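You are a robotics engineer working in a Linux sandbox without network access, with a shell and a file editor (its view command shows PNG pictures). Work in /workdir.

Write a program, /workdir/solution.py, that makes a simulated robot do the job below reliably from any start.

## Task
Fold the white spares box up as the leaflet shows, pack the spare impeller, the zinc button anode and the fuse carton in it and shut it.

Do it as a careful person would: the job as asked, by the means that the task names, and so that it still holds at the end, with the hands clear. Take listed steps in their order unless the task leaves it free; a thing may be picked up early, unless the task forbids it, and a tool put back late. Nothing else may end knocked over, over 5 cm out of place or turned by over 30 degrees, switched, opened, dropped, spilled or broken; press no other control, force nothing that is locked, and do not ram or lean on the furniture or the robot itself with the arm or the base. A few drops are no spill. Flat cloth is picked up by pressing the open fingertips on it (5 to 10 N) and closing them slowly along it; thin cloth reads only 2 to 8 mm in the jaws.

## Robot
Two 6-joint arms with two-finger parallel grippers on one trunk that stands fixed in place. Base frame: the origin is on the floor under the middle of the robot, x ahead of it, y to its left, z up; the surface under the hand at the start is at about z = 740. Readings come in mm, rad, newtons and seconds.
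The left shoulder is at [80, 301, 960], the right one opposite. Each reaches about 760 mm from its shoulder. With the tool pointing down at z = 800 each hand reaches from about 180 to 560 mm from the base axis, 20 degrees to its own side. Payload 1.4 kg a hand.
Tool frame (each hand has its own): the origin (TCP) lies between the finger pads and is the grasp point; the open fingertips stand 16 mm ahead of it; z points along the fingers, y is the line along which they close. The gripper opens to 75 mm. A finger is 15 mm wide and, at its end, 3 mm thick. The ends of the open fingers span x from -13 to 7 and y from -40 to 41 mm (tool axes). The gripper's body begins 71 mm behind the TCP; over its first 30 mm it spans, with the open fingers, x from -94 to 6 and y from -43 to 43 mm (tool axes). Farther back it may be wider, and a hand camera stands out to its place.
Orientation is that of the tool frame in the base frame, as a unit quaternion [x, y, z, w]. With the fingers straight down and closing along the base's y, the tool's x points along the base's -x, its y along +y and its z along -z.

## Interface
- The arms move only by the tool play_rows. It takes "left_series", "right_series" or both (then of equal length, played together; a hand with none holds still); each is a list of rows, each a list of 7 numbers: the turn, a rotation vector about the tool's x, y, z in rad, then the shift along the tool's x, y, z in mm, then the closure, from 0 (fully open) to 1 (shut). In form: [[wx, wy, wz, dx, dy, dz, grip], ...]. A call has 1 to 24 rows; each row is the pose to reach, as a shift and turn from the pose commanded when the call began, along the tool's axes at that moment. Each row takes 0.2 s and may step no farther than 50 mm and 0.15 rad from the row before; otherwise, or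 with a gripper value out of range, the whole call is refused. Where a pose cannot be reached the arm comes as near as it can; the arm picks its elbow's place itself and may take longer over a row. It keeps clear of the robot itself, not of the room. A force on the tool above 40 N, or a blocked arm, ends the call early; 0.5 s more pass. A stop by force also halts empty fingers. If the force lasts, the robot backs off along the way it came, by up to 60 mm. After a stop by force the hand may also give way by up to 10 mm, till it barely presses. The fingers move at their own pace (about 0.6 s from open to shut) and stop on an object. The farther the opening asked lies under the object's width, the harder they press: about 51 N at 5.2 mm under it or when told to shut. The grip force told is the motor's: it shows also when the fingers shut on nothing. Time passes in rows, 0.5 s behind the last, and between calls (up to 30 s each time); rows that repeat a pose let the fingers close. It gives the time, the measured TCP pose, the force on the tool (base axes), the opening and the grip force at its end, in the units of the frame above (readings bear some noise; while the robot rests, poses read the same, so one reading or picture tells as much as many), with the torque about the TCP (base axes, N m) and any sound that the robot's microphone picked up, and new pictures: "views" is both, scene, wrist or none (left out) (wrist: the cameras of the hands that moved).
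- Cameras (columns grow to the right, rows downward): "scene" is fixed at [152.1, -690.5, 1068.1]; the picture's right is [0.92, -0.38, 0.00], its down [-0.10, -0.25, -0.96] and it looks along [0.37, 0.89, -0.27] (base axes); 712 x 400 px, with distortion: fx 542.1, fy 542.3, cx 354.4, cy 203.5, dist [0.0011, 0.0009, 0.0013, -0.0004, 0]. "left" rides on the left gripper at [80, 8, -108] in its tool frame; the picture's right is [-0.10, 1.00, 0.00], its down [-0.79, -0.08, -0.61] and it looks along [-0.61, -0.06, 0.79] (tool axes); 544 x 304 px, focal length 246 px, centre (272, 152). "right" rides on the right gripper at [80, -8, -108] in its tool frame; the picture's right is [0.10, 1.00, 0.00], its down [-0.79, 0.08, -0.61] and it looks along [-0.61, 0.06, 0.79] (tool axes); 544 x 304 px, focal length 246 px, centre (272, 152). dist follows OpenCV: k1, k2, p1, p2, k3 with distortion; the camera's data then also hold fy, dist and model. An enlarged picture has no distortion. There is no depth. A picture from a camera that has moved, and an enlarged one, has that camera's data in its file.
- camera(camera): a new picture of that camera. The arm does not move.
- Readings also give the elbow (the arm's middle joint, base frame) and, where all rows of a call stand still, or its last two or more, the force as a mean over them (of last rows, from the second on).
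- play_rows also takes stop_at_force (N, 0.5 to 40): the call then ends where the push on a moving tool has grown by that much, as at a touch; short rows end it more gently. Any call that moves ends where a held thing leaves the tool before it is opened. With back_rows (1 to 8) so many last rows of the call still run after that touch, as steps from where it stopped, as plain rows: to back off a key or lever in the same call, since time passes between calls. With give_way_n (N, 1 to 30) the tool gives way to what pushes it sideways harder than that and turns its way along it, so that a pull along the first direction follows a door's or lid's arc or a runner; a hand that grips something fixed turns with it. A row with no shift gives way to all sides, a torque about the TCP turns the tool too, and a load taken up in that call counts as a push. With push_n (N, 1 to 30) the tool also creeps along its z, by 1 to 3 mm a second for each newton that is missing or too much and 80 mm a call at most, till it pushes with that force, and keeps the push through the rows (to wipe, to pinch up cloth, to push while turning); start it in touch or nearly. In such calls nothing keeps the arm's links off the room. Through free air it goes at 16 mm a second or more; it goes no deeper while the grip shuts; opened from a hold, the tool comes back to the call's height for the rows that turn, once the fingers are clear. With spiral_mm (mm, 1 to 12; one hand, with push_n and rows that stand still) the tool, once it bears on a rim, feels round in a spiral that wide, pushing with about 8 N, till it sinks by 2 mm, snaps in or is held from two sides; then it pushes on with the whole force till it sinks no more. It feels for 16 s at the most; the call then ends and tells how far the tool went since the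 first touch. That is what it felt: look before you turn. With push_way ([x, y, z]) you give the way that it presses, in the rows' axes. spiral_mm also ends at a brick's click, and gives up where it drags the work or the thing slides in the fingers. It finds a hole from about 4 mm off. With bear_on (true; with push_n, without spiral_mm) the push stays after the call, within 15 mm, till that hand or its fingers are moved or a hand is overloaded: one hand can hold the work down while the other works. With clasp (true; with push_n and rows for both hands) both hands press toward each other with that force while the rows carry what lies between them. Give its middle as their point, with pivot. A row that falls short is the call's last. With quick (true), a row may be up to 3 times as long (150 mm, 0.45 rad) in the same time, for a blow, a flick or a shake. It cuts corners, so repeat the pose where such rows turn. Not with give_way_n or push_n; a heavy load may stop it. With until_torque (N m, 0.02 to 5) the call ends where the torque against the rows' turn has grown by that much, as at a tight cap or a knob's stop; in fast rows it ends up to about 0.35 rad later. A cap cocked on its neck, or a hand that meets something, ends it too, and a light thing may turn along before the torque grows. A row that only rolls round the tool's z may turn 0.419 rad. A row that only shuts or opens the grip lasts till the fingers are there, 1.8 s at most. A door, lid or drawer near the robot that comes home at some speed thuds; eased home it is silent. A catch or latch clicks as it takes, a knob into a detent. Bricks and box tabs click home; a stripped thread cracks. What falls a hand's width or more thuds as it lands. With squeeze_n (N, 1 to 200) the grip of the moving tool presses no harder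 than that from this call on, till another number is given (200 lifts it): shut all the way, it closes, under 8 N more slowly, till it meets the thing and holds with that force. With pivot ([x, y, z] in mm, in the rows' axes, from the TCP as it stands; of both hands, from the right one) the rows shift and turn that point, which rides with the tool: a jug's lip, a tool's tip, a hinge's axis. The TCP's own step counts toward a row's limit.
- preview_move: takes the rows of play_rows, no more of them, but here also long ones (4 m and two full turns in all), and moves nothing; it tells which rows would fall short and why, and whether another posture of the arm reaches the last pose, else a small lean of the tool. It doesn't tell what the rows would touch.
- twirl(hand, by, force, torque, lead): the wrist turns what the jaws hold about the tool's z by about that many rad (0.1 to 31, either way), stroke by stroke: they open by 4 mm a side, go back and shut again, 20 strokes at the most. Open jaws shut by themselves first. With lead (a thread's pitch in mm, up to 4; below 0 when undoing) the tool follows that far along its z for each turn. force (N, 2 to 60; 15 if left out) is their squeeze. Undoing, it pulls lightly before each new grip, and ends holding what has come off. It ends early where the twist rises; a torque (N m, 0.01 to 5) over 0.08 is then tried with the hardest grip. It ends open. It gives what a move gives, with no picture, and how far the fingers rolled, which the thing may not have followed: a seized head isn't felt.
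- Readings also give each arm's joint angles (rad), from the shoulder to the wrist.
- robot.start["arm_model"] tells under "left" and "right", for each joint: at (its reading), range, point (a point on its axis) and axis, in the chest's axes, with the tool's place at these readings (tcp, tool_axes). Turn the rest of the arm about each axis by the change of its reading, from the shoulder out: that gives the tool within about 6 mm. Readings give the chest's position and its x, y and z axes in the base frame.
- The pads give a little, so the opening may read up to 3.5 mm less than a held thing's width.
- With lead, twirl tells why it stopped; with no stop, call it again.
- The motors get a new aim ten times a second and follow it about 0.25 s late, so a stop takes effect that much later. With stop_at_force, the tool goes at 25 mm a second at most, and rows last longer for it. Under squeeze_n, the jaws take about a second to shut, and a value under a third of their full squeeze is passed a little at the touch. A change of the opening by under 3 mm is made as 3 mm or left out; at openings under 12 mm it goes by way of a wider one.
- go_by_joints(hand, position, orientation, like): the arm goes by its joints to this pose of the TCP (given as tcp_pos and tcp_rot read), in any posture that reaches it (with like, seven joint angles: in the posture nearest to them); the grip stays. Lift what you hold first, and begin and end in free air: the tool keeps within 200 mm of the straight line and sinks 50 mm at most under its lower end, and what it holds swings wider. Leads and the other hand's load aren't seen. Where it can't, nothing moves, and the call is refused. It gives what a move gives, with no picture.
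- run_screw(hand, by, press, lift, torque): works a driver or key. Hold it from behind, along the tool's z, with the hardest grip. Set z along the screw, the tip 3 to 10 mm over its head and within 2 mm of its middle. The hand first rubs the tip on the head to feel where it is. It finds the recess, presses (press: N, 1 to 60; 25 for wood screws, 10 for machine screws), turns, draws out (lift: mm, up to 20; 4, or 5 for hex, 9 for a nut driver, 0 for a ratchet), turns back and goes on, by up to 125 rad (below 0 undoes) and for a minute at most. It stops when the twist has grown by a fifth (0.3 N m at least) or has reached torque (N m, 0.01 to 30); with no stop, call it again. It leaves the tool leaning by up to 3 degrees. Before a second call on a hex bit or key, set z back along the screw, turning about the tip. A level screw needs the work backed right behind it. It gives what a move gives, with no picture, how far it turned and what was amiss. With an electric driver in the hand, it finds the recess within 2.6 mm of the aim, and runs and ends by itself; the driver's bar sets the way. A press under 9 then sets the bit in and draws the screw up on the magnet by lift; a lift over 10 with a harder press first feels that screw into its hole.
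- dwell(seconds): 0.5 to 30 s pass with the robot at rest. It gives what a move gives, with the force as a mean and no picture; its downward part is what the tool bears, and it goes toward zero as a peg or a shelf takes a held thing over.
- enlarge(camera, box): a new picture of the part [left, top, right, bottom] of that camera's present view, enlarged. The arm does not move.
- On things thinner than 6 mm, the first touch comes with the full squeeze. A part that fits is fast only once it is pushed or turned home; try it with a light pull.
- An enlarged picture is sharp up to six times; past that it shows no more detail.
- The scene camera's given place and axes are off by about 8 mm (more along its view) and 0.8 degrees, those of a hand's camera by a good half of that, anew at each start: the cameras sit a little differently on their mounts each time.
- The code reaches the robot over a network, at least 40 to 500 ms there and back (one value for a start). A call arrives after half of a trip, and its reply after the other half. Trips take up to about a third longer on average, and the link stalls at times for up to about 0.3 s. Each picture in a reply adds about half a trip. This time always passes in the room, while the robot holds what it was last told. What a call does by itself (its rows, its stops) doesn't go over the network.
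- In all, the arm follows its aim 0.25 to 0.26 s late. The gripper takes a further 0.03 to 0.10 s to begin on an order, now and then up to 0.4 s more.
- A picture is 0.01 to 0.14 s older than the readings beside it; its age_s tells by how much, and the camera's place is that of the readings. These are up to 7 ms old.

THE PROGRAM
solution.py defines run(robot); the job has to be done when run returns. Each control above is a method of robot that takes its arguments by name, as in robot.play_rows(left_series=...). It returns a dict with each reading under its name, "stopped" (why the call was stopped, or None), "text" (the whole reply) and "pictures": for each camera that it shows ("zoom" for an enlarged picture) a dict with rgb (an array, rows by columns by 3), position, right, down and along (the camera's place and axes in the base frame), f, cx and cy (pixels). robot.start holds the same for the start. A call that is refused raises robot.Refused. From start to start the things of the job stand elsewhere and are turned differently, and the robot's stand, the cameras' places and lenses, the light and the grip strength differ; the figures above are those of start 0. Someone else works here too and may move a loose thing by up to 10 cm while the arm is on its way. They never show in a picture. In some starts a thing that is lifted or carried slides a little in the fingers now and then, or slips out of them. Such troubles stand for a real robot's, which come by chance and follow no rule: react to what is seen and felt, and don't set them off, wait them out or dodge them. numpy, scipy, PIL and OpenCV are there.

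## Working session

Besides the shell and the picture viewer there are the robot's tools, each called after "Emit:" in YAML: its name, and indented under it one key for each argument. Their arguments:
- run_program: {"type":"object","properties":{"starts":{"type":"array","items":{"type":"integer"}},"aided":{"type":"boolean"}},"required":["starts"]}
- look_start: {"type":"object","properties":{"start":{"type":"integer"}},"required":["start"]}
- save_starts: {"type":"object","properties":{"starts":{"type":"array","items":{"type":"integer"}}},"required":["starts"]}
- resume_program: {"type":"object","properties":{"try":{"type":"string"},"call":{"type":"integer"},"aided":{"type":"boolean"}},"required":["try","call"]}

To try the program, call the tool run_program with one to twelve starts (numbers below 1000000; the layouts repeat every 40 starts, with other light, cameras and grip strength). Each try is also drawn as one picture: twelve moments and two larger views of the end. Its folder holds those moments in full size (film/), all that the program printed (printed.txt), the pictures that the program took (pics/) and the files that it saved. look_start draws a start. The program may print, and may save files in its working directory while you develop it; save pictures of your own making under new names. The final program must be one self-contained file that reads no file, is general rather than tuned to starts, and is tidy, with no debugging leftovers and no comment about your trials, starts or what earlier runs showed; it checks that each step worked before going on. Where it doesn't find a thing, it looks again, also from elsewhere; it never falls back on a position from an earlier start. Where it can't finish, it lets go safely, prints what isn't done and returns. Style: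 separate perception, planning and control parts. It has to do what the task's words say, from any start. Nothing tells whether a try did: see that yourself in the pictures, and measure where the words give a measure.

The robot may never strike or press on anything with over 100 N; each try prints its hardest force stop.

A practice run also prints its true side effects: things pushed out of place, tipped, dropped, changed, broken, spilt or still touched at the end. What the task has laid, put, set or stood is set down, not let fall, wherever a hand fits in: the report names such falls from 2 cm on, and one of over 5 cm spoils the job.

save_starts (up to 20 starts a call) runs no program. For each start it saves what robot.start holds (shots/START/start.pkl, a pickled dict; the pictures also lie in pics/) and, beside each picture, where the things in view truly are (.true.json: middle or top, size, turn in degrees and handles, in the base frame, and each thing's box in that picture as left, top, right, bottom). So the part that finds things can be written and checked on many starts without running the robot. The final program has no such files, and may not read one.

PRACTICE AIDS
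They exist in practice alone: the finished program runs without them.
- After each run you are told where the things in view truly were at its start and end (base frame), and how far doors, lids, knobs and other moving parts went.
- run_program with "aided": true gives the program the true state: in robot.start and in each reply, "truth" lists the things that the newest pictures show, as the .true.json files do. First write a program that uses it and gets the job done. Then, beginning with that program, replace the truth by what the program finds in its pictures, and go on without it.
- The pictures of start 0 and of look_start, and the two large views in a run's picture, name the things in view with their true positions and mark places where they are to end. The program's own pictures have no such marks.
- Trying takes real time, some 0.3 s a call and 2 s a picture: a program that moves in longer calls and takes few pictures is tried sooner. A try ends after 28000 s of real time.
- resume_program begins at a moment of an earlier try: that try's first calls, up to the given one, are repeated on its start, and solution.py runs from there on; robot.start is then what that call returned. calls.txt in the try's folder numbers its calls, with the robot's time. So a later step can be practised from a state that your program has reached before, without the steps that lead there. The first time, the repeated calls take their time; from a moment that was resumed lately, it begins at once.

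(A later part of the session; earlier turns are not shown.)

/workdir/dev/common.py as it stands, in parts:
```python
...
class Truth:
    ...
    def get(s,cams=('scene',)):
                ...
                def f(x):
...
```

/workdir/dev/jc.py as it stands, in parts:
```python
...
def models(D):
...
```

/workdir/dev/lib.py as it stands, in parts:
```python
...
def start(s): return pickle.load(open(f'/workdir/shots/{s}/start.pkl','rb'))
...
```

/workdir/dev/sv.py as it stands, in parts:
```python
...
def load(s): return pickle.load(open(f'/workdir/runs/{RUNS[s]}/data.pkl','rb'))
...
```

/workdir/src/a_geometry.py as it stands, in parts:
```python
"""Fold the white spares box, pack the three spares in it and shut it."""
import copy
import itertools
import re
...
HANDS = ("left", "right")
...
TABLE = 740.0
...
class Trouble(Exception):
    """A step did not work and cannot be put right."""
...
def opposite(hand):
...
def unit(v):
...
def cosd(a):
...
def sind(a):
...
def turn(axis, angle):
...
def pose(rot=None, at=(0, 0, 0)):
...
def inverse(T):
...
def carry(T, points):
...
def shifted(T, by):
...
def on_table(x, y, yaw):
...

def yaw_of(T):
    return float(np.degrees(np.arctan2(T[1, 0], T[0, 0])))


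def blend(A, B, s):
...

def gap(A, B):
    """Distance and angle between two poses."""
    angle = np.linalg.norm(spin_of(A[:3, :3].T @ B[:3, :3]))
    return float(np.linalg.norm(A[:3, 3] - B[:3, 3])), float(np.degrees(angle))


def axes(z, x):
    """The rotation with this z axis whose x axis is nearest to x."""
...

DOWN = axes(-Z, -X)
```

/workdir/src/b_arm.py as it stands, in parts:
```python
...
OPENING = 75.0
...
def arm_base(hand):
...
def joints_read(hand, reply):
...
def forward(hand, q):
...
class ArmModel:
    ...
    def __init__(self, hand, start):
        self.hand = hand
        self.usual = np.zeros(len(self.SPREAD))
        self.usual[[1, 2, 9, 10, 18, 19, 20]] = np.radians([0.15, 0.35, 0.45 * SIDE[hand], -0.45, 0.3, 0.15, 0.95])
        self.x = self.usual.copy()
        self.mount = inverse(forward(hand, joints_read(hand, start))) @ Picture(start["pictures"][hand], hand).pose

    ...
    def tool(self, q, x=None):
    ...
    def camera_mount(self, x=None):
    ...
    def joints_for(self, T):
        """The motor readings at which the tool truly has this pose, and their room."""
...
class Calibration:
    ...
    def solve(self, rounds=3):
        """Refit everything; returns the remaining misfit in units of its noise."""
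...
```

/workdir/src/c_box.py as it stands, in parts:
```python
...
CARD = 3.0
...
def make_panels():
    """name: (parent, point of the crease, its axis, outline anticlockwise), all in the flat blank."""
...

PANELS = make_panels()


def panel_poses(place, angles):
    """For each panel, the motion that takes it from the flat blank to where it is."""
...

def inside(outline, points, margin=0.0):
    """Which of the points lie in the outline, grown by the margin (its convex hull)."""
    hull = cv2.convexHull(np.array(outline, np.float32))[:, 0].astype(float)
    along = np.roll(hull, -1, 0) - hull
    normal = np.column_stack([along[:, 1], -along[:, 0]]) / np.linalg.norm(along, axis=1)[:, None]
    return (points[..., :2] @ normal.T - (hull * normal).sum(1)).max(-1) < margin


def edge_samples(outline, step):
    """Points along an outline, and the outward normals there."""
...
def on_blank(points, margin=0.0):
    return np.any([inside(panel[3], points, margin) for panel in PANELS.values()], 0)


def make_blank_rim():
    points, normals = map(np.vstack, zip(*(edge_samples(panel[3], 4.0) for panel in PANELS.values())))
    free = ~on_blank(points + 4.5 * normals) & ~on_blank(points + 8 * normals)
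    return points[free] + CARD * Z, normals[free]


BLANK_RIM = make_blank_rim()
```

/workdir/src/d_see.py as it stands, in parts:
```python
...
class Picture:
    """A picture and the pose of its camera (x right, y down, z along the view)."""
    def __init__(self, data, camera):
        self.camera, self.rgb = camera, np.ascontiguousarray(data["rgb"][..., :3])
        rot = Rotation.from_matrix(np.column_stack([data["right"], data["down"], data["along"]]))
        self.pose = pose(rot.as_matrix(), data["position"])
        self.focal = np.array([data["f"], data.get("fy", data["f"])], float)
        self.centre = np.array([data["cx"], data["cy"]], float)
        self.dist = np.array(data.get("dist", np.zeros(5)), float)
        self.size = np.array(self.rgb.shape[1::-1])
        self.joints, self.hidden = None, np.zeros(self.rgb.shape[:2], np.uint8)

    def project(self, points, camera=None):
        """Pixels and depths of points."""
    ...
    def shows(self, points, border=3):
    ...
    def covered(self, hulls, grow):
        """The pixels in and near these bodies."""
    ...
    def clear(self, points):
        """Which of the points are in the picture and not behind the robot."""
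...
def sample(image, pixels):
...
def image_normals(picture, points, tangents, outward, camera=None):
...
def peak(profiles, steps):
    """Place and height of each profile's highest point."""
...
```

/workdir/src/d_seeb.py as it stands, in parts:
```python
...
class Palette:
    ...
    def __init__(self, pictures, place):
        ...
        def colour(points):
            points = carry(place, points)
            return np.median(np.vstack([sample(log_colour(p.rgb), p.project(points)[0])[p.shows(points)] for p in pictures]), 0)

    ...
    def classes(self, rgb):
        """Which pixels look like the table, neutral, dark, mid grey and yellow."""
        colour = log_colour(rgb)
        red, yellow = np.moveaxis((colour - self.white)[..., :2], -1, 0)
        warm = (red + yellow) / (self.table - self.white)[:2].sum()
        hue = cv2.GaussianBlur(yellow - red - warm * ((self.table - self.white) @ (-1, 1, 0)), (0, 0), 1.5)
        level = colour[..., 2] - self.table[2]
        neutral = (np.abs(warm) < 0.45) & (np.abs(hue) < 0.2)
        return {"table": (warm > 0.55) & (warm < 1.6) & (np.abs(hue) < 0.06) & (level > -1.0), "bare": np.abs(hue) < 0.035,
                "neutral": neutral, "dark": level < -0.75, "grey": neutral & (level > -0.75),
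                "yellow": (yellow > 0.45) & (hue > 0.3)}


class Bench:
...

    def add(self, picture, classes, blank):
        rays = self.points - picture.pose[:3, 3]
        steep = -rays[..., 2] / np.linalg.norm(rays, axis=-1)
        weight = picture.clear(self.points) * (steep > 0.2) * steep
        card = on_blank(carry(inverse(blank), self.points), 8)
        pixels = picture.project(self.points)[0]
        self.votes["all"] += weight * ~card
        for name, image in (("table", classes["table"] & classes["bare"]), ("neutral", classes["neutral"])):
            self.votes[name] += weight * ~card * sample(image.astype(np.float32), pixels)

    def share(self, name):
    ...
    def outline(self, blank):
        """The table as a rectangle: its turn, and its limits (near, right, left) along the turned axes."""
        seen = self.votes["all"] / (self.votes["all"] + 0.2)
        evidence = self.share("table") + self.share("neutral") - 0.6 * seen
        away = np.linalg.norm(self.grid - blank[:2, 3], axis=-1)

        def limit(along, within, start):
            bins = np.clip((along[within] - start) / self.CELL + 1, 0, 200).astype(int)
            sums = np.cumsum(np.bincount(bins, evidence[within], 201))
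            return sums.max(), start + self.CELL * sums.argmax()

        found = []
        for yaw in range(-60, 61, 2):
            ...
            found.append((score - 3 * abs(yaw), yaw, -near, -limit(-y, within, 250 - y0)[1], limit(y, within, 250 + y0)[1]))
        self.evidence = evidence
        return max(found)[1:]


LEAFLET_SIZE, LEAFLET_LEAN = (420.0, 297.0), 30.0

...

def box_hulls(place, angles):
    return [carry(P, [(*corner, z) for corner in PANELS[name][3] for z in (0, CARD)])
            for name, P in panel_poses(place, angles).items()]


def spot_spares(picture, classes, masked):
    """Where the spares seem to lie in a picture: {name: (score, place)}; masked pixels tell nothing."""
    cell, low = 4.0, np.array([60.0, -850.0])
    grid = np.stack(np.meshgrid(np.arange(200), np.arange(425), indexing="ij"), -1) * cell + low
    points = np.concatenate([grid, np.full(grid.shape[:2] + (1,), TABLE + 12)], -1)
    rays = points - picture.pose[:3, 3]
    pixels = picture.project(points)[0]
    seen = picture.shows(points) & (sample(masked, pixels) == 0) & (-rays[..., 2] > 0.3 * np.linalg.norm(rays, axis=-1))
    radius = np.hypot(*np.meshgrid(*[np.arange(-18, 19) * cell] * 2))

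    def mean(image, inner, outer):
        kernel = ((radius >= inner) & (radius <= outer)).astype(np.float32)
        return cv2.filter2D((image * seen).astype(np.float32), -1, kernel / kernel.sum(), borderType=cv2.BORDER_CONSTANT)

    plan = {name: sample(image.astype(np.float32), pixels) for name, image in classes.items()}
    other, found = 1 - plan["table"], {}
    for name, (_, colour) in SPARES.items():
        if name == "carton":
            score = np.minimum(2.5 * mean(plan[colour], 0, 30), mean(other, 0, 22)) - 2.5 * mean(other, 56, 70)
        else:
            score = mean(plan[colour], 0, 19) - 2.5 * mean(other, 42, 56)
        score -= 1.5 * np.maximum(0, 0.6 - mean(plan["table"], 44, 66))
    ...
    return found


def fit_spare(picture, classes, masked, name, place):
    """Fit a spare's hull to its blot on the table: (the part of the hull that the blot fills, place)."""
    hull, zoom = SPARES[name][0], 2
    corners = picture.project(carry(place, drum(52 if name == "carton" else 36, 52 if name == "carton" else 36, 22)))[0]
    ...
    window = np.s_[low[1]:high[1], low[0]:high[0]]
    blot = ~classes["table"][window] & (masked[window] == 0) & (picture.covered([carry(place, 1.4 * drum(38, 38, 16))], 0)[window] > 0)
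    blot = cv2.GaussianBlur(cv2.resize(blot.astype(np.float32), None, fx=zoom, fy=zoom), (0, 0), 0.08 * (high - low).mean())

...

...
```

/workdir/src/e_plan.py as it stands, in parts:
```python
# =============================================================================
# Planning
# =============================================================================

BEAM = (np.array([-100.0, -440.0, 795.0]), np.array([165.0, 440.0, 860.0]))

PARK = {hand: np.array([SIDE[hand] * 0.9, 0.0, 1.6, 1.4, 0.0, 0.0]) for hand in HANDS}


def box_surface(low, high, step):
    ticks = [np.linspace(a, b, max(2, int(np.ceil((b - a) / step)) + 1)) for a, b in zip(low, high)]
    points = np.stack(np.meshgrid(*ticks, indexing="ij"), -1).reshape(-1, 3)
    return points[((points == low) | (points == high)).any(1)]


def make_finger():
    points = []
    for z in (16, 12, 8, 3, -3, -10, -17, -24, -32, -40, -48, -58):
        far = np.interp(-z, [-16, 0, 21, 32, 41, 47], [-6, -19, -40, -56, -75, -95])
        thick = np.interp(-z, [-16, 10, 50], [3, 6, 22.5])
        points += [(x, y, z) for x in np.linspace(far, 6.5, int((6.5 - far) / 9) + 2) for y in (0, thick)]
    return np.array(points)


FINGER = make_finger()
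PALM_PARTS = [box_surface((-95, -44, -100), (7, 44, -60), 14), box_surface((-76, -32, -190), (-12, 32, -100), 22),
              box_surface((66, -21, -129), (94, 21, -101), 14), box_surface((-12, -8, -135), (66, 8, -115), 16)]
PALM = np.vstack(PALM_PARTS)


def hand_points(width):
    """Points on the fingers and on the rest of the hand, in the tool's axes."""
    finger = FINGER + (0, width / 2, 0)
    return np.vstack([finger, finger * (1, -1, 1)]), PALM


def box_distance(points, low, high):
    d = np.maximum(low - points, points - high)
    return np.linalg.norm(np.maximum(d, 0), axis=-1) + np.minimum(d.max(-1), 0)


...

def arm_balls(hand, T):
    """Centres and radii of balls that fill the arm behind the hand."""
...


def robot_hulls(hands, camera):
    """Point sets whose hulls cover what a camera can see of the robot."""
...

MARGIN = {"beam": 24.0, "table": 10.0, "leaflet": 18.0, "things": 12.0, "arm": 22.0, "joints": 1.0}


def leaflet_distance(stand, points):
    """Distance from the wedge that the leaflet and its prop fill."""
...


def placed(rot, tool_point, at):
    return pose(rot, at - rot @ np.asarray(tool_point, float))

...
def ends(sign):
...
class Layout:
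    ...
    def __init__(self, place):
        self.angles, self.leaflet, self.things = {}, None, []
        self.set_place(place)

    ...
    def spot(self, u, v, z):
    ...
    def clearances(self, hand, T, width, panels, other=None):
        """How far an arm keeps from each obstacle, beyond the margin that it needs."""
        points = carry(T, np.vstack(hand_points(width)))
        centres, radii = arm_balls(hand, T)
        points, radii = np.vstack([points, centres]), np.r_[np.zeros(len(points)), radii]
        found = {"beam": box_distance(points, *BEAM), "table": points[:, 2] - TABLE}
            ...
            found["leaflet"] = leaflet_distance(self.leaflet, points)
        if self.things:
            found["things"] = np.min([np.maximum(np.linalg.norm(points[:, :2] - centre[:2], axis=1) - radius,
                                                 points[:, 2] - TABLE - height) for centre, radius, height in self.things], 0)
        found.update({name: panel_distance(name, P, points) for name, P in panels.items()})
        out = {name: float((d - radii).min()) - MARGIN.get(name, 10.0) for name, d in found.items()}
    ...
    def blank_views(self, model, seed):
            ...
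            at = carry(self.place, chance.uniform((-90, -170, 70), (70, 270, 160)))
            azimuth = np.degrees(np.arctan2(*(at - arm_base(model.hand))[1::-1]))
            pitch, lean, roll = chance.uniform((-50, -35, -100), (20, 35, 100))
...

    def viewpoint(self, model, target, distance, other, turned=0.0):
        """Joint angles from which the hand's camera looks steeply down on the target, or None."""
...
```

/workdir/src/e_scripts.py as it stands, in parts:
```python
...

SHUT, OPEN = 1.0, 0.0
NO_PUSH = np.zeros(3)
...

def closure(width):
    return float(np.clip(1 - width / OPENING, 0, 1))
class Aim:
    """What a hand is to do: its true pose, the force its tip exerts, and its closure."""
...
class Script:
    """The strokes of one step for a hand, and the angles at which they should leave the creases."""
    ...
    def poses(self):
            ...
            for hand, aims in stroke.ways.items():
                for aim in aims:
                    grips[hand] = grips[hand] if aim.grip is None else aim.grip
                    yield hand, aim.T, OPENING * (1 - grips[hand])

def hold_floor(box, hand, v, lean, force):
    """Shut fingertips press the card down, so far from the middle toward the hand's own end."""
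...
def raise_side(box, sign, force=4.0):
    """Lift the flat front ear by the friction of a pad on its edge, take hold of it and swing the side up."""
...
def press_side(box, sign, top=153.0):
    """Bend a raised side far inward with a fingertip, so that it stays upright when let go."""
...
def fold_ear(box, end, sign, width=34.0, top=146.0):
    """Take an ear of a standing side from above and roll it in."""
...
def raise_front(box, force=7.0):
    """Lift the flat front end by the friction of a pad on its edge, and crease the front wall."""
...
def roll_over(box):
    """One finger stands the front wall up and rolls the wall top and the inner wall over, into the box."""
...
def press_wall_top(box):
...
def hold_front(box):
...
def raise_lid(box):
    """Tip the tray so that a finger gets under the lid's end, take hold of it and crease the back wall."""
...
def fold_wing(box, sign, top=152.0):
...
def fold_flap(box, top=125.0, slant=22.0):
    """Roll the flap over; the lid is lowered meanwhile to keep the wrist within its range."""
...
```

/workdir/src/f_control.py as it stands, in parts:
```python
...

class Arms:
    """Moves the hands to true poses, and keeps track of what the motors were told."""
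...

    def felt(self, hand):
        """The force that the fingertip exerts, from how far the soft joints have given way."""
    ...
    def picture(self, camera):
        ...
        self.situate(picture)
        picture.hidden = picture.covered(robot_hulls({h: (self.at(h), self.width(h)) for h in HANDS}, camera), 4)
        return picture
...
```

```bash
cd /workdir && python3 - <<'E'
import re
def sub(f,a,b,n=1):
    s=open(f).read(); assert a in s,(f,a); open(f,'w').write(s.replace(a,b,n))
sub('src/a_geometry.py','import copy\n','import collections\nimport copy\n')
sub('src/a_geometry.py','''def gap(A, B):''','''def azimuth_of(v):
    return float(np.degrees(np.arctan2(v[1], v[0])))


def gap(A, B):''')
sub('src/a_geometry.py','''def yaw_of(T):
    return float(np.degrees(np.arctan2(T[1, 0], T[0, 0])))''','''def yaw_of(T):
    return azimuth_of(T[:3, 0])''')
sub('src/a_geometry.py','''DOWN = axes(-Z, -X)''','''def box_surface(low, high, step):
    ticks = [np.linspace(a, b, max(2, int(np.ceil((b - a) / step)) + 1)) for a, b in zip(low, high)]
    points = np.stack(np.meshgrid(*ticks, indexing="ij"), -1).reshape(-1, 3)
    return points[((points == low) | (points == high)).any(1)]


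def box_distance(points, low, high):
    d = np.maximum(low - points, points - high)
    return np.linalg.norm(np.maximum(d, 0), axis=-1) + np.minimum(d.max(-1), 0)


DOWN = axes(-Z, -X)''')
sub('src/b_arm.py','''        self.mount = inverse(forward(hand, joints_read(hand, start))) @ Picture(start["pictures"][hand], hand).pose''',
'''        self.lens = Picture(start["pictures"][hand], hand)
        self.mount = inverse(forward(hand, joints_read(hand, start))) @ self.lens.pose''')
sub('src/c_box.py','''PANELS = make_panels()
''','''PANELS = make_panels()
CREASES = list(PANELS)[1:]
''')
sub('src/c_box.py','''def inside(outline, points, margin=0.0):
    """Which of the points lie in the outline, grown by the margin (its convex hull)."""
    hull = cv2.convexHull(np.array(outline, np.float32))[:, 0].astype(float)
    along = np.roll(hull, -1, 0) - hull
    normal = np.column_stack([along[:, 1], -along[:, 0]]) / np.linalg.norm(along, axis=1)[:, None]
    return (points[..., :2] @ normal.T - (hull * normal).sum(1)).max(-1) < margin
''','''def box_hulls(place, angles):
    return [carry(P, [(*corner, z) for corner in PANELS[name][3] for z in (0, CARD)])
            for name, P in panel_poses(place, angles).items()]


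def hull_planes(outline):
    hull = cv2.convexHull(np.array(outline, np.float32))[:, 0].astype(float)
    along = np.roll(hull, -1, 0) - hull
    normal = np.column_stack([along[:, 1], -along[:, 0]]) / np.linalg.norm(along, axis=1)[:, None]
    return normal, (hull * normal).sum(1)


PANEL_PLANES = {name: hull_planes(panel[3]) for name, panel in PANELS.items()}


def beside(name, points):
    """How far points of the flat blank lie outside a panel."""
    normal, offset = PANEL_PLANES[name]
    return (points[..., :2] @ normal.T - offset).max(-1)


def panel_distance(name, place, points):
    p = (points - place[:3, 3]) @ place[:3, :3]
    out, over = beside(name, p), np.abs(p[:, 2] - CARD / 2) - CARD / 2
    return np.hypot(np.maximum(out, 0), np.maximum(over, 0)) + np.minimum(np.maximum(out, over), 0)
''')
sub('src/c_box.py','''    return np.any([inside(panel[3], points, margin) for panel in PANELS.values()], 0)''','''    return np.any([beside(name, points) < margin for name in PANELS], 0)''')
sub('src/c_box.py','''def make_blank_rim():
    points, normals = map(np.vstack, zip(*(edge_samples(panel[3], 4.0) for panel in PANELS.values())))''','''PANEL_RIMS = {name: edge_samples(panel[3], 4.0) for name, panel in PANELS.items()}


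def make_blank_rim():
    points, normals = map(np.vstack, zip(*PANEL_RIMS.values()))''')
open('src/c_box.py','a').write('''

# =============================================================================
# Models of the other things
# =============================================================================

LEAFLET_SIZE, LEAFLET_LEAN = (420.0, 297.0), 30.0


def leaflet_distance(stand, points):
    """Distance from the wedge that the leaflet and its prop fill."""
    x, y, z = carry(inverse(stand), points).T
    width, length = LEAFLET_SIZE
    return np.max([z * sind(LEAFLET_LEAN) - x * cosd(LEAFLET_LEAN), np.abs(y) - width / 2 - 10,
                   z - length * cosd(LEAFLET_LEAN)], 0)


def leaflet_hull(stand):
    width, length = LEAFLET_SIZE
    sheet = box_surface((-8, -width / 2 - 10, 0), (0, width / 2 + 10, length + 10), 30) @ turn(Y, LEAFLET_LEAN).T
    return carry(stand, np.vstack([sheet, sheet * (1.2, 1, 0)]))


class Table:
    """The table's top: a rectangle with these limits along axes that are turned by yaw."""

    DEPTH = 640.0

    def __init__(self, yaw, near, right, left):
        self.place, self.low, self.high = on_table(0, 0, yaw), np.array([near, right]), np.array([near + self.DEPTH, left])
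        self.hull = carry(self.place, box_surface((*self.low, -1), (*self.high, 0), 40))

    def inset(self, points):
        return -box_distance(carry(inverse(self.place), points)[..., :2], self.low, self.high)


def drum(foot, top, height):
    return np.array([(r * cosd(a), r * sind(a), z) for r, z in ((foot, 0), (top, height)) for a in range(0, 360, 15)])


# hull: standing on the origin; width: what the jaws read on it; slot: its place (u, v) in the box.
Spare = collections.namedtuple("Spare", "hull colour radius width squeeze slot")
SPARES = {"impeller": Spare(drum(24, 24, 22), "dark", 26, 49, 20, (-38, 27)),
          "anode": Spare(drum(23, 19, 20) + 2 * Z, "grey", 24, 47, 40, (38, 27)),
          "carton": Spare(box_surface((-37.5, -22.5, 0), (37.5, 22.5, 20), 80), "yellow", 44, 45, 14, (0, -31))}
''')
s=open('src/d_seeb.py').read()
i=s.index('LEAFLET_SIZE, LEAFLET_LEAN = '); j=s.index('def spot_spares')
s=s[:i]+s[j:]
s=s.replace('''        self.evidence = evidence
        return max(found)[1:]''','''        return Table(*max(found)[1:])''').replace('''"""The table as a rectangle: its turn, and its limits (near, right, left) along the turned axes."""''','''"""The rectangle that the table fills."""''')
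s=s.replace('''    for name, (_, colour) in SPARES.items():
''','''    for name, (_, colour, *_) in SPARES.items():
''').replace('SPARES[name][0], 2','SPARES[name].hull, 2')
s=s.replace('[p.shows(points)] for p in pictures]), 0)','[p.clear(points)] for p in pictures]), 0)')
s=s.replace('''"""Which pixels look like the table, neutral, dark, mid grey and yellow."""''','''"""Which pixels look like the table, neutral, dark, mid grey and yellow, and how much table colour each holds."""''')
s=s.replace('''        return {"table":''','''        tan = (rgb[..., 0] - np.exp(self.white[:2].sum()) * rgb[..., 2]).astype(np.float32)
        tan = np.clip(tan / np.percentile(tan, 90).clip(15), 0, 1.2)
        return {"tan": tan, "table":''')
s=s.replace('def add(self, picture, classes, blank):','def add(self, picture, blank):').replace('''(("table", classes["table"] & classes["bare"]), ("neutral", classes["neutral"]))''','''(("table", picture.classes["table"] & picture.classes["bare"]), ("neutral", picture.classes["neutral"]))''')
s=s.replace('def spot_spares(picture, classes, masked):','def spot_spares(picture, masked):').replace('for name, image in classes.items()}','for name, image in picture.classes.items()}')
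s=s.replace('def fit_spare(picture, classes, masked, name, place):','def fit_spare(picture, masked, name, place):').replace('~classes["table"][window]','~picture.classes["table"][window]')
open('src/d_seeb.py','w').write(s)
sub('src/d_see.py','''        self.joints, self.hidden = None, np.zeros(self.rgb.shape[:2], np.uint8)
''','''        self.joints = self.classes = None
        # Masks: where the robot is, and where for any reason the table cannot show.
        self.hidden = self.blind = np.zeros(self.rgb.shape[:2], np.uint8)
''')
E
cat > src/d_seec.py <<'E'


Rim = collections.namedtuple("Rim", "panels points pixels normals")
BoxState = collections.namedtuple("BoxState", "place angles wrong")


def box_rim(picture, place, angles):
    """The points of the panels' rims that should show against the table."""
    faces, parts = np.zeros_like(picture.hidden), []
    for k, (name, P) in enumerate(panel_poses(place, angles).items()):
        face = CARD * (carry(inverse(P), picture.pose[:3, 3])[2] > CARD / 2)
        corners, depth = picture.project(carry(P, [(*corner, face) for corner in PANELS[name][3]]))
        if depth.min() > 15:
            cv2.fillPoly(faces, [np.round(16 * corners).astype(np.int32)], 1, shift=4)
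        points, outward = PANEL_RIMS[name][0] + face * Z, PANEL_RIMS[name][1] @ P[:3, :3].T
        pixels, normals = image_normals(picture, carry(P, points), np.cross(outward, P[:3, 2]), outward)
        shown = picture.shows(carry(P, points), 8)
        parts.append((np.full(shown.sum(), k), points[shown], pixels[shown], normals[shown]))
    rim = Rim(*map(np.concatenate, zip(*parts)))
    if not len(rim.panels):
        return rim
    probes = [sample(mask, rim.pixels + by * rim.normals) for mask, by in
              ((faces, 2), (faces, 5), (picture.blind, 6), (picture.blind, 0), (picture.hidden, -4))]
    free = (np.max(probes, 0) == 0) & (sample(faces, rim.pixels - 3 * rim.normals) > 0)
    return Rim(*(part[free] for part in rim))


def match_rim(picture, place, angles, radius):
    """The rim, with its pixels moved to where card gives way to table."""
    rim = box_rim(picture, place, angles)
    if not len(rim.panels):
        return rim
    steps = np.arange(-radius - 2, radius + 2.01, 0.5)
    lines = rim.pixels[:, None] + steps[:, None] * rim.normals[:, None]
    tan = sample(cv2.GaussianBlur(picture.classes["tan"], (0, 0), 0.8), lines)
    rise = (tan[:, 4:] - tan[:, :-4]) * (1 - 0.3 * (steps[2:-2] / radius) ** 2) * (sample(picture.blind, lines[:, 2:-2]) == 0)
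    offset, strength = peak(rise, steps[2:-2])
    rim = rim._replace(pixels=rim.pixels + offset[:, None] * rim.normals)
    return Rim(*(part[strength > 0.12] for part in rim))


def rim_offsets(picture, rim, place, angles):
    poses = np.array(list(panel_poses(place, angles).values()))[rim.panels]
    points = np.einsum("nij,nj->ni", poses[:, :3, :3], rim.points) + poses[:, :3, 3]
    return ((picture.project(points)[0] - rim.pixels) * rim.normals).sum(1)


def box_mismatch(picture, place, angles):
    """The area (square mm) in which a picture contradicts this state of the box."""
    body, block = picture.covered(box_hulls(place, angles), 0), np.ones((7, 7), np.uint8)
    near = picture.covered([carry(place, box_surface((-170, -210, 0), (170, 335, 50), 40))], 0)
    missing = cv2.erode(body, block) & (picture.hidden == 0) & picture.classes["table"]
    extra = (cv2.dilate(body, block) == 0) & near & (picture.blind == 0) & picture.classes["grey"]
    count = cv2.morphologyEx((missing | extra).astype(np.uint8), cv2.MORPH_OPEN, block[:4, :4]).sum()
    return float(count * (np.linalg.norm(picture.pose[:3, 3] - place[:3, 3]) / picture.focal[0]) ** 2)


def fit_box(pictures, place, angles, doubt):
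    """Fit the box's place and creases to its outline in the pictures; doubt tells how unsure each crease is."""
    first = np.r_[place[:2, 3], yaw_of(place), [angles[name] for name in CREASES]]
    spread = np.r_[10, 10, 3, [doubt.get(name, 1.5) for name in CREASES]]

    def state(x):
        x = first + x * spread
        return on_table(*x[:3]), dict(zip(CREASES, map(float, x[3:])))

    x = np.zeros(len(first))
    for radius in (18, 12, 7, 4, 3, 2):
        rims = [match_rim(picture, *state(x), radius) for picture in pictures]
        for _ in range(2):
            r, *moved = (np.concatenate([rim_offsets(*seen, *state(w)) for seen in zip(pictures, rims)])
                         for w in x + np.vstack([0 * x, 1e-3 * np.eye(len(x))]))
            J, weight = (np.array(moved) - r).T / 1e-3, 1 / (1 + (r / max(0.7, radius / 4)) ** 2) / max(2.0, radius / 1.5) ** 2
            x = x - np.linalg.solve(J.T @ (J * weight[:, None]) + np.eye(len(x)), J.T @ (weight * r) + x)
    wrong = np.mean([box_mismatch(picture, *state(x)) for picture in pictures])
    return BoxState(*state(x), wrong if len(r) > 25 else np.inf)


def shifted_box(picture, place, angles):
    """Where the box's outline covers the card best, if it has been pushed away from this place."""
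    cell, half, eye = 5.0, 100, picture.pose[:3, 3]
    grid = np.stack(np.meshgrid(*[np.arange(-half, half + 1) * cell] * 2, indexing="ij"), -1)
    points = np.dstack([grid, np.zeros(grid.shape[:2])]) + place[:3, 3]
    pixels, shown = picture.project(points)[0], picture.shows(points)
    card, table = (sample(picture.classes[name].astype(np.float32), pixels) for name in ("neutral", "table"))
    unhidden, open_ground = (shown & (sample(mask, pixels) == 0) for mask in (picture.hidden, picture.blind))
    body = np.zeros(grid.shape[:2], np.uint8)
    for hull in box_hulls(place, angles):
        cast = eye + (hull - eye) * ((eye[2] - TABLE) / np.maximum(eye[2] - hull[:, 2:], 20))
        cv2.fillConvexPoly(body, cv2.convexHull(np.round((cast - place[:3, 3])[:, 1::-1] / cell + half).astype(np.int32)), 1)
    ring = cv2.dilate(body, np.ones((9, 9), np.uint8)) - body
    found = []
    for yaw in range(-40, 41, 5):
        M = cv2.getRotationMatrix2D((half, half), yaw, 1)
        score = sum(cv2.filter2D(image.astype(np.float32), -1, cv2.warpAffine(kernel.astype(np.float32), M, body.shape),
                                 borderType=cv2.BORDER_CONSTANT) for image, kernel in
                    ((card * open_ground - 2 * table * unhidden, body), ((table - card) * open_ground, ring)))
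        score[np.linalg.norm(grid, axis=-1) > 160] = -np.inf
        i = np.unravel_index(score.argmax(), score.shape)
        found.append((float(score[i]) - abs(yaw), *(place[:2, 3] + grid[i]), yaw_of(place) + yaw))
    return on_table(*max(found)[1:])


def locate_box(pictures, place, angles, before):
    """The state of the box; each crease is at its expected angle, at the one before, or between them."""
    doubt = {name: 4 + 0.1 * abs(angles[name] - before[name]) for name in CREASES if angles[name] != before[name]}
    guesses = [{name: before[name] + s * (angles[name] - before[name]) for name in CREASES} for s in (1, 0, 0.6, 0.3)[:4 if doubt else 1]]
    best = None
    for pushed in (False, True):
        for guess in guesses:
            state = fit_box(pictures, shifted_box(pictures[0], place, guess) if pushed else place, guess, doubt)
            if best is None or state.wrong < best.wrong - 120:
                best = state
            if best.wrong < 150:
                return best
    return best
E
python3 - <<'E'
s=open('/workdir/src/e_plan.py').read()
def cut(a,b):
    global s
    i=s.index(a); j=s.index(b); s=s[:i]+s[j:]
cut('def box_surface','def make_finger'); cut('def box_distance','def arm_balls'); cut('def leaflet_distance','def placed')
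s=s.replace(', "joints": 1.0}','}')
s=s.replace('''        self.angles, self.leaflet, self.things = {}, None, []
''','''        self.angles, self.leaflet, self.table = dict.fromkeys(CREASES, 0.0), None, None
        self.spares, self.load = {}, dict.fromkeys(HANDS, np.zeros((0, 3)))
''')
s=s.replace('''        points = carry(T, np.vstack(hand_points(width)))
        centres, radii = arm_balls(hand, T)
        points, radii = np''','''        points = carry(T, np.vstack([*hand_points(width), self.load[hand]]))
        centres, radii = arm_balls(hand, T)
        points, radii = np''')
s=s.replace('''        if self.things:
            found["things"] = np.min([np.maximum(np.linalg.norm(points[:, :2] - centre[:2], axis=1) - radius,
                                                 points[:, 2] - TABLE - height) for centre, radius, height in self.things], 0)
''','''        if self.spares:
            found["spares"] = np.min([spare_distance(name, place, points) for name, place in self.spares.items()], 0)
''').replace('"things": 12.0','"spares": 10.0')
s=s.replace('''def placed(rot,''','''def spare_distance(name, place, points):
    points, hull = carry(inverse(place), points), SPARES[name].hull
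    if name == "carton":
        return box_distance(points, hull.min(0), hull.max(0))
    return np.maximum(np.linalg.norm(points[:, :2], axis=1) - SPARES[name].radius, points[:, 2] - hull[:, 2].max())


def placed(rot,''')
s=s.replace("azimuth = np.degrees(np.arctan2(*(at - arm_base(model.hand))[1::-1]))","azimuth = azimuth_of(at - arm_base(model.hand))")
i=s.index('    def viewpoint')
s=s[:i]+'''    def viewpoints(self, model, target, distance, other):
        """Joint angles from which the hand's camera looks down on the target, the steepest and plainest first."""
        home, panels = azimuth_of(arm_base(model.hand) - target), panel_poses(self.place, self.angles)
        options = itertools.product((-25, -10, 5, 20), (0, 30, -30, 60, -60, 90, -90), (0, 18, -18))
        for pitch, azimuth, lean in sorted(options, key=lambda o: o[0] + 0.4 * abs(o[1]) + abs(o[2])):
            rot = turn(Z, home + azimuth) @ turn(Y, pitch) @ turn(X, lean) @ axes(-Z, X)
            T = placed(rot, carry(model.mount, distance * unit((0, -0.15, 1))), target)
            q, room = model.joints_for(T)
            if room > 0.05 and min(self.clearances(model.hand, T, OPENING, panels, other).values()) > 8:
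                yield q

    def blind(self, picture):
        """The pixels where the table cannot show, the box and the spares aside."""
        return picture.hidden | picture.covered([leaflet_hull(self.leaflet)], 3) | (1 - picture.covered([self.table.hull], 0))

    def box_view(self, model, hands, subject, taken):
        """Joint angles, unlike those taken already, from which the camera sees most of the box's rim."""
        corners = np.vstack(box_hulls(self.place, self.angles))
        target, size = (corners.min(0) + corners.max(0)) / 2, np.ptp(corners, axis=0).max()
        weights = np.array([4.0 if name in subject else 1.0 for name in PANELS])
        other, width = hands[opposite(model.hand)], hands[model.hand][1]

        def worth(q):
            picture = copy.copy(model.lens)
            picture.pose = model.tool(q) @ model.camera_mount()
            picture.hidden = picture.covered(robot_hulls({**hands, model.hand: (model.tool(q), width)}, model.hand), 4)
            picture.blind = self.blind(picture)
            counts = np.bincount(box_rim(picture, self.place, self.angles).panels, minlength=len(PANELS))
            return weights @ np.sqrt(counts) * min([1.0] + [np.abs(q - seen).max() for seen in taken])

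        views = [q for farther in (0, 70) for q in self.viewpoints(model, target, 190 + 0.22 * size + farther, other)]
        return max(views[::1 + len(views) // 40], key=worth, default=None)
'''
open('/workdir/src/e_plan.py','w').write(s)
s=open('/workdir/src/f_control.py').read()
i=s.index('SHUT, OPEN'); j=s.index('DRAG = '); s=s[:i]+s[j:]
i=s.index('def closure'); j=s.index('class Arms'); s=s[:i]+s[j:]
s=s.replace('''        for aim in aims:
            aim = aim if isinstance(aim, Aim) else Aim(aim)
''','''        for aim in map(as_aim, aims):
''')
s=s.replace('''    def felt(self''','''    def hands(self):
        return {hand: (self.at(hand), self.width(hand)) for hand in HANDS}

    def felt(self''').replace("robot_hulls({h: (self.at(h), self.width(h)) for h in HANDS}, camera)","robot_hulls(self.hands(), camera)")
s='\n\n'+s
open('/workdir/src/f_control.py','w').write(s)
s=open('/workdir/src/e_plan.py').read(); open('/workdir/src/e_plan.py','w').write('\n\n'+s)
E
mv src/e_scripts.py src/e_planb.py
cat > src/e_planc.py <<'E'


# ----- The order of the steps, and where the box has to lie for them ----------

# holder: the arguments of hold_floor, or None for a grip on the front wall; plan(box, earlier tries) gives a script.
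Step = collections.namedtuple("Step", "what site holder plan least")


def procedure(box):
    """The leaflet's steps; each is done when the creases have at least these angles."""
    front, lid, signs = box.front_hand, box.lid_hand, (box.far, -box.far)
    steps = [Step("raise the sides", "tray", (lid, 35, 35, 22), lambda box, again, s=s: raise_side(box, s, 4 + again),
                  {"side" + ends(s): 35}) for s in signs]
    steps += [Step("raise the sides", "tray", (lid, 55, 41, 22), lambda box, again, s=s: press_side(box, s),
                   {"side" + ends(s): 81}) for s in signs]
    steps += [Step(f"fold the {end} ears in", "tray", (holder, 115, 35, 18),
                   lambda box, again, end=end, s=s: fold_ear(box, end, s, 34 + 8 * again), {f"{end} ear{ends(s)}": 70})
              for end, holder in (("front", lid), ("back", front)) for s in signs]
    steps += [Step("raise the front wall", "tray", (lid, 58, 41, 18), lambda box, again: raise_front(box, 7 + again), {"front": 25}),
              Step("lock the inner wall", "tray", (lid, 40, 41, 22), lambda box, again: roll_over(box), {"top": 80, "inner": 80}),
              Step("raise the back wall and the lid", "lid", None, lambda box, again: raise_lid(box), {"back": 24})]
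    steps += [Step("fold the wings", "wing" + ends(s), None, lambda box, again, s=s: fold_wing(box, s), {"wing" + ends(s): 80})
              for s in signs[::-1]]
    return steps + [Step("fold the flap", "flap", None, lambda box, again: fold_flap(box), {"flap": 55})]


def holding(box, holder):
    return hold_front(box) if holder is None else hold_floor(box, *holder)


class Site:
    """Rates the places of the box for a group of scripts, by the room (mm) that the tightest pose leaves."""

    AMPLE = 14.0

    def __init__(self, box, models):
        self.box, self.models, self.poses, self.body = box, models, [], np.zeros((0, 3))

    def add(self, rehearsal, script):
        back = inverse(rehearsal.place)
        for hand, T, width in script.poses():
            if not self.poses or np.max(gap(back @ T, self.poses[-1][1])) > 8:
                self.poses.append((hand, back @ T, width))
        self.body = np.vstack([self.body, *box_hulls(np.eye(4), rehearsal.angles)])

    def rate(self, place, to_beat=-np.inf):
        box = self.box
        floor = carry(place, [(*corner, 0) for corner in PANELS["floor"][3]])
        worst = min(self.AMPLE, 0.5 * (box.table.inset(floor).min() + 45), leaflet_distance(box.leaflet, carry(place, self.body)).min())
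        for k, (hand, T, width) in enumerate(self.poses):
            if worst <= to_beat:
                self.poses.insert(0, self.poses.pop(max(k - 1, 0)))
                break
            room = box.clearances(hand, place @ T, width, {})
            worst = min(worst, 4 * (np.degrees(self.models[hand].joints_for(place @ T)[1]) - 1.5), room["beam"], room["leaflet"])
        return worst

    def choose(self, near):
        """Settle on the best place; of equally good ones, on the nearest to this one."""
        side, square = np.sign(near[0, 0]), 90 - 90 * np.sign(near[0, 0])
        grid = [on_table(x, -side * y, square + yaw) for x in range(330, 471, 14) for y in range(-80, 181, 20) for yaw in range(-24, 25, 6)]
        self.place, self.score = near, -np.inf

        def consider(places):
            for place in places:
                score = self.rate(place, self.score + 0.3)
                if score > self.score + 0.3:
                    self.place, self.score = place, score

        consider(sorted(grid, key=lambda place: np.dot(gap(place, near), (1, 3))))
        for step in (8, 4, 4, 2):
            consider([on_table(*(np.r_[self.place[:2, 3], yaw_of(self.place)] + step * np.array(move) * (1, 1, 0.4)))
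                      for move in itertools.product((0, -1, 1), repeat=3)])
        return self.place

    def will_do(self, place):
        return self.rate(place) > min(self.score - 3, 6)

    def footprint(self):
        """The points near the table that the box and the hands take up."""
        points = np.vstack([self.body, *(carry(T, np.vstack(hand_points(width))[::5]) for _, T, width in self.poses)])
        return carry(self.place, points[points[:, 2] < 40])


def plan_sites(box, models):
    """Rehearse the whole job and find a place for each group of steps."""
    rehearsal = copy.copy(box)
    rehearsal.angles, sites = dict(box.angles), collections.defaultdict(lambda: Site(box, models))

    def rehearse(site, script):
        sites[site].add(rehearsal, script)
        rehearsal.angles.update(script.result)

    for step in procedure(box):
        rehearse(step.site, holding(rehearsal, step.holder))
        rehearse(step.site, step.plan(rehearsal, 0))
        if "inner" in step.least:
            rehearse(step.site, press_wall_top(rehearsal))
    for plan in (hold_front, stand_lid_up, tuck_flap):
        rehearse("shut", plan(rehearsal))
    place = box.place
    for site in sites.values():
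        place = site.choose(place)
    return dict(sites)


def pitched(azimuth, pitch):
    """A tool pointing down, with its camera toward the azimuth and its top leant that way."""
    return turn(Z, azimuth) @ turn(Y, pitch) @ axes(-Z, X)


def slack(box, model, T, width, other=None, touching=()):
    """The least room that a pose near the table leaves, beyond the margins."""
    room = np.degrees(model.joints_for(T)[1])
    if room < 2:
        return 4 * (room - 2) - 20
    panels = {name: P for name, P in panel_poses(box.place, box.angles).items() if name not in touching}
    found = box.clearances(model.hand, T, width, panels, other)
    return min(4 * (room - 2), *(c + 8 * (name in panels or name == "spares") for name, c in found.items() if name != "table"))


def drag(box, models, target, force=12.0):
    """Both hands press on flat parts of the card and slide it toward the target, or part of the way."""
    spots = {box.front_hand: (("front", 103), ("inner", 160), ("floor", 45)), box.lid_hand: (("lid", -205), ("back", -103), ("floor", -45))}
    flat = [name for name, P in panel_poses(box.place, box.angles).items() if P[2, 2] > 0.998]
    travel = np.linalg.norm(carry(target, BLANK_RIM[0]) - carry(box.place, BLANK_RIM[0]), axis=1).max()

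    def press(hand, part, others):
        """The hand's poses along the way, if there are any."""
        options = itertools.product(range(3), (0, -55, 55), (0, 15, 28, 40), (0, 45, -45, 90, -90))
        for k, u, pitch, azimuth in sorted(options, key=lambda o: np.abs(o) @ (20, 0.2, 0.5, 0.1)):
            panel, v = spots[hand][k]
            point = carry(inverse(box.place), box.spot(u, v, CARD))
            points = np.array([carry(blend(box.place, target, s), point) for s in np.linspace(0, part, 4 + int(part * travel / 6))])
            rot = pitched(azimuth_of(arm_base(hand) - points.mean(0)) + azimuth, pitch)
            way = [placed(rot, (6 * (pitch > 0), 0, 16), p) for p in points]
            if panel in flat and box.table.inset(points).min() > 15 and all(
                    slack(box, models[hand], way[i], 0, others and (others[i], 0), flat) > 0 for i in (0, -1, len(way) // 2)):
                return way
        return None

    for part in min(1.08, 230 / travel) * np.array([1, 0.6, 0.3]):
        first = press(box.front_hand, part, None)
        second = first and press(box.lid_hand, part, first)
        if second:
            scripts = Script(box.front_hand), Script(box.lid_hand)
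            for script, way in zip(scripts, (first, second)):
                script.reach(shifted(way[0], 12 * Z), SHUT, 15)
            for aims, step in ((lambda way: [way[0], Aim(way[0], -force * Z)], 5),
                               (lambda way: [Aim(B, force * (0.35 * unit(B[:3, 3] - A[:3, 3] + 1e-3 * Z) - Z)) for A, B in zip(way, way[1:])], 9),
                               (lambda way: [Aim(way[-1], -force * Z)] * 2 + [way[-1], shifted(way[-1], 25 * Z)], 8)):
                scripts[1].move(aims(second), step, aims(first))
            return scripts
    raise Trouble("the hands cannot get at the card to slide it")


# ----- Carrying the spares ------------------------------------------------------

HOVER = 65.0
Transfer = collections.namedtuple("Transfer", "hand take put place")


def grasp_pose(at, azimuth, pitch):
    """The fingers on either side of a spare that stands at this point, just clear of what it stands on."""
    T = placed(pitched(azimuth, pitch), (-3, 0, 8), at + 12 * Z)
    return shifted(T, (at[2] + 4 - carry(T, FINGER)[:, 2].min()) * Z)


def plan_transfer(box, models, name, place, target, along=None, hands=HANDS):
    """The easiest way to carry a spare to a point, with the hand's camera along a given line if need be; or None."""
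    found = []
    for hand, pitch in itertools.product(hands, (0, 10, 20, 30, 41)):
        def easiest(at, azimuths, width):
            rated = []
            for azimuth, cost in azimuths:
                T = grasp_pose(at, azimuth, pitch)
                room = min(slack(box, models[hand], shifted(T, up * Z), width, touching=["floor"]) for up in (0, HOVER))
                if room > 0:
                    rated.append((cost - 3 * min(room, 6), azimuth))
            return min(rated, default=None)

        def any_way(at):
            return [(azimuth_of(arm_base(hand) - at) + a, 0.1 * abs(a)) for a in (0, 25, -25, 50, -50, 75, -75, 100, -100)]

        def lined_up(yaw, skews):
            return [(yaw + flip + a, abs(a)) for flip in (0, 180) for a in skews]

        at = place[:3, 3]
        take = easiest(at, lined_up(yaw_of(place), (0, 12, -12, 24, -24)) if name == "carton" else any_way(at), OPENING)
        put = take and easiest(target, any_way(target) if along is None else
                               lined_up(azimuth_of(along), [0] if name == "carton" else (0, 20, -20)), SPARES[name].width + 10)
        if put:
            found.append((0.5 * pitch + take[0] + put[0], Transfer(hand, grasp_pose(at, take[1], pitch), grasp_pose(target, put[1], pitch),
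                                                                   pose(turn(Z, put[1]), target))))
    return min(found, key=lambda f: f[0])[1] if found else None


def free_spots(box, bench, name, place, taken):
    """Bare points of the table, out of the way of the taken points and in easy reach, the handiest first."""
    radius, bare = SPARES[name].radius, (bench.share("table") > 0.5) | on_blank(carry(inverse(bench.blank), bench.points), 12)
    for other, at in {**box.spares, name: place}.items():
        bare |= spare_distance(other, at, bench.points.reshape(-1, 3)).reshape(bare.shape) < 25
    bare = cv2.blur(bare.astype(np.float32), (2 * int(radius / bench.CELL) + 3,) * 2) > 0.85
    points = bench.points[::4, ::4][bare[::4, ::4]]
    points = points[(box.table.inset(points) > radius + 10) & (leaflet_distance(box.leaflet, points) > radius + 25)]
    room = cdist(points[:, :2], taken[:, :2]).min(1) - radius - 25
    for at in box.spares.values():
        room = np.minimum(room, np.linalg.norm(points - at[:3, 3], axis=1) - radius - 85)
    reach = np.min([np.linalg.norm(points - arm_base(hand) * (1, 1, 0) - TABLE * Z, axis=1) for hand in HANDS], 0)
    cost = (np.maximum(np.abs(reach - 380) - 80, 0) + 0.2 * np.linalg.norm(points - place[:3, 3], axis=1)
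            - np.minimum(room, 40) - np.minimum(box.table.inset(points) - radius, 50))
    return points[room > 0][np.argsort(cost[room > 0])]
E
```

```text
(no output)
```

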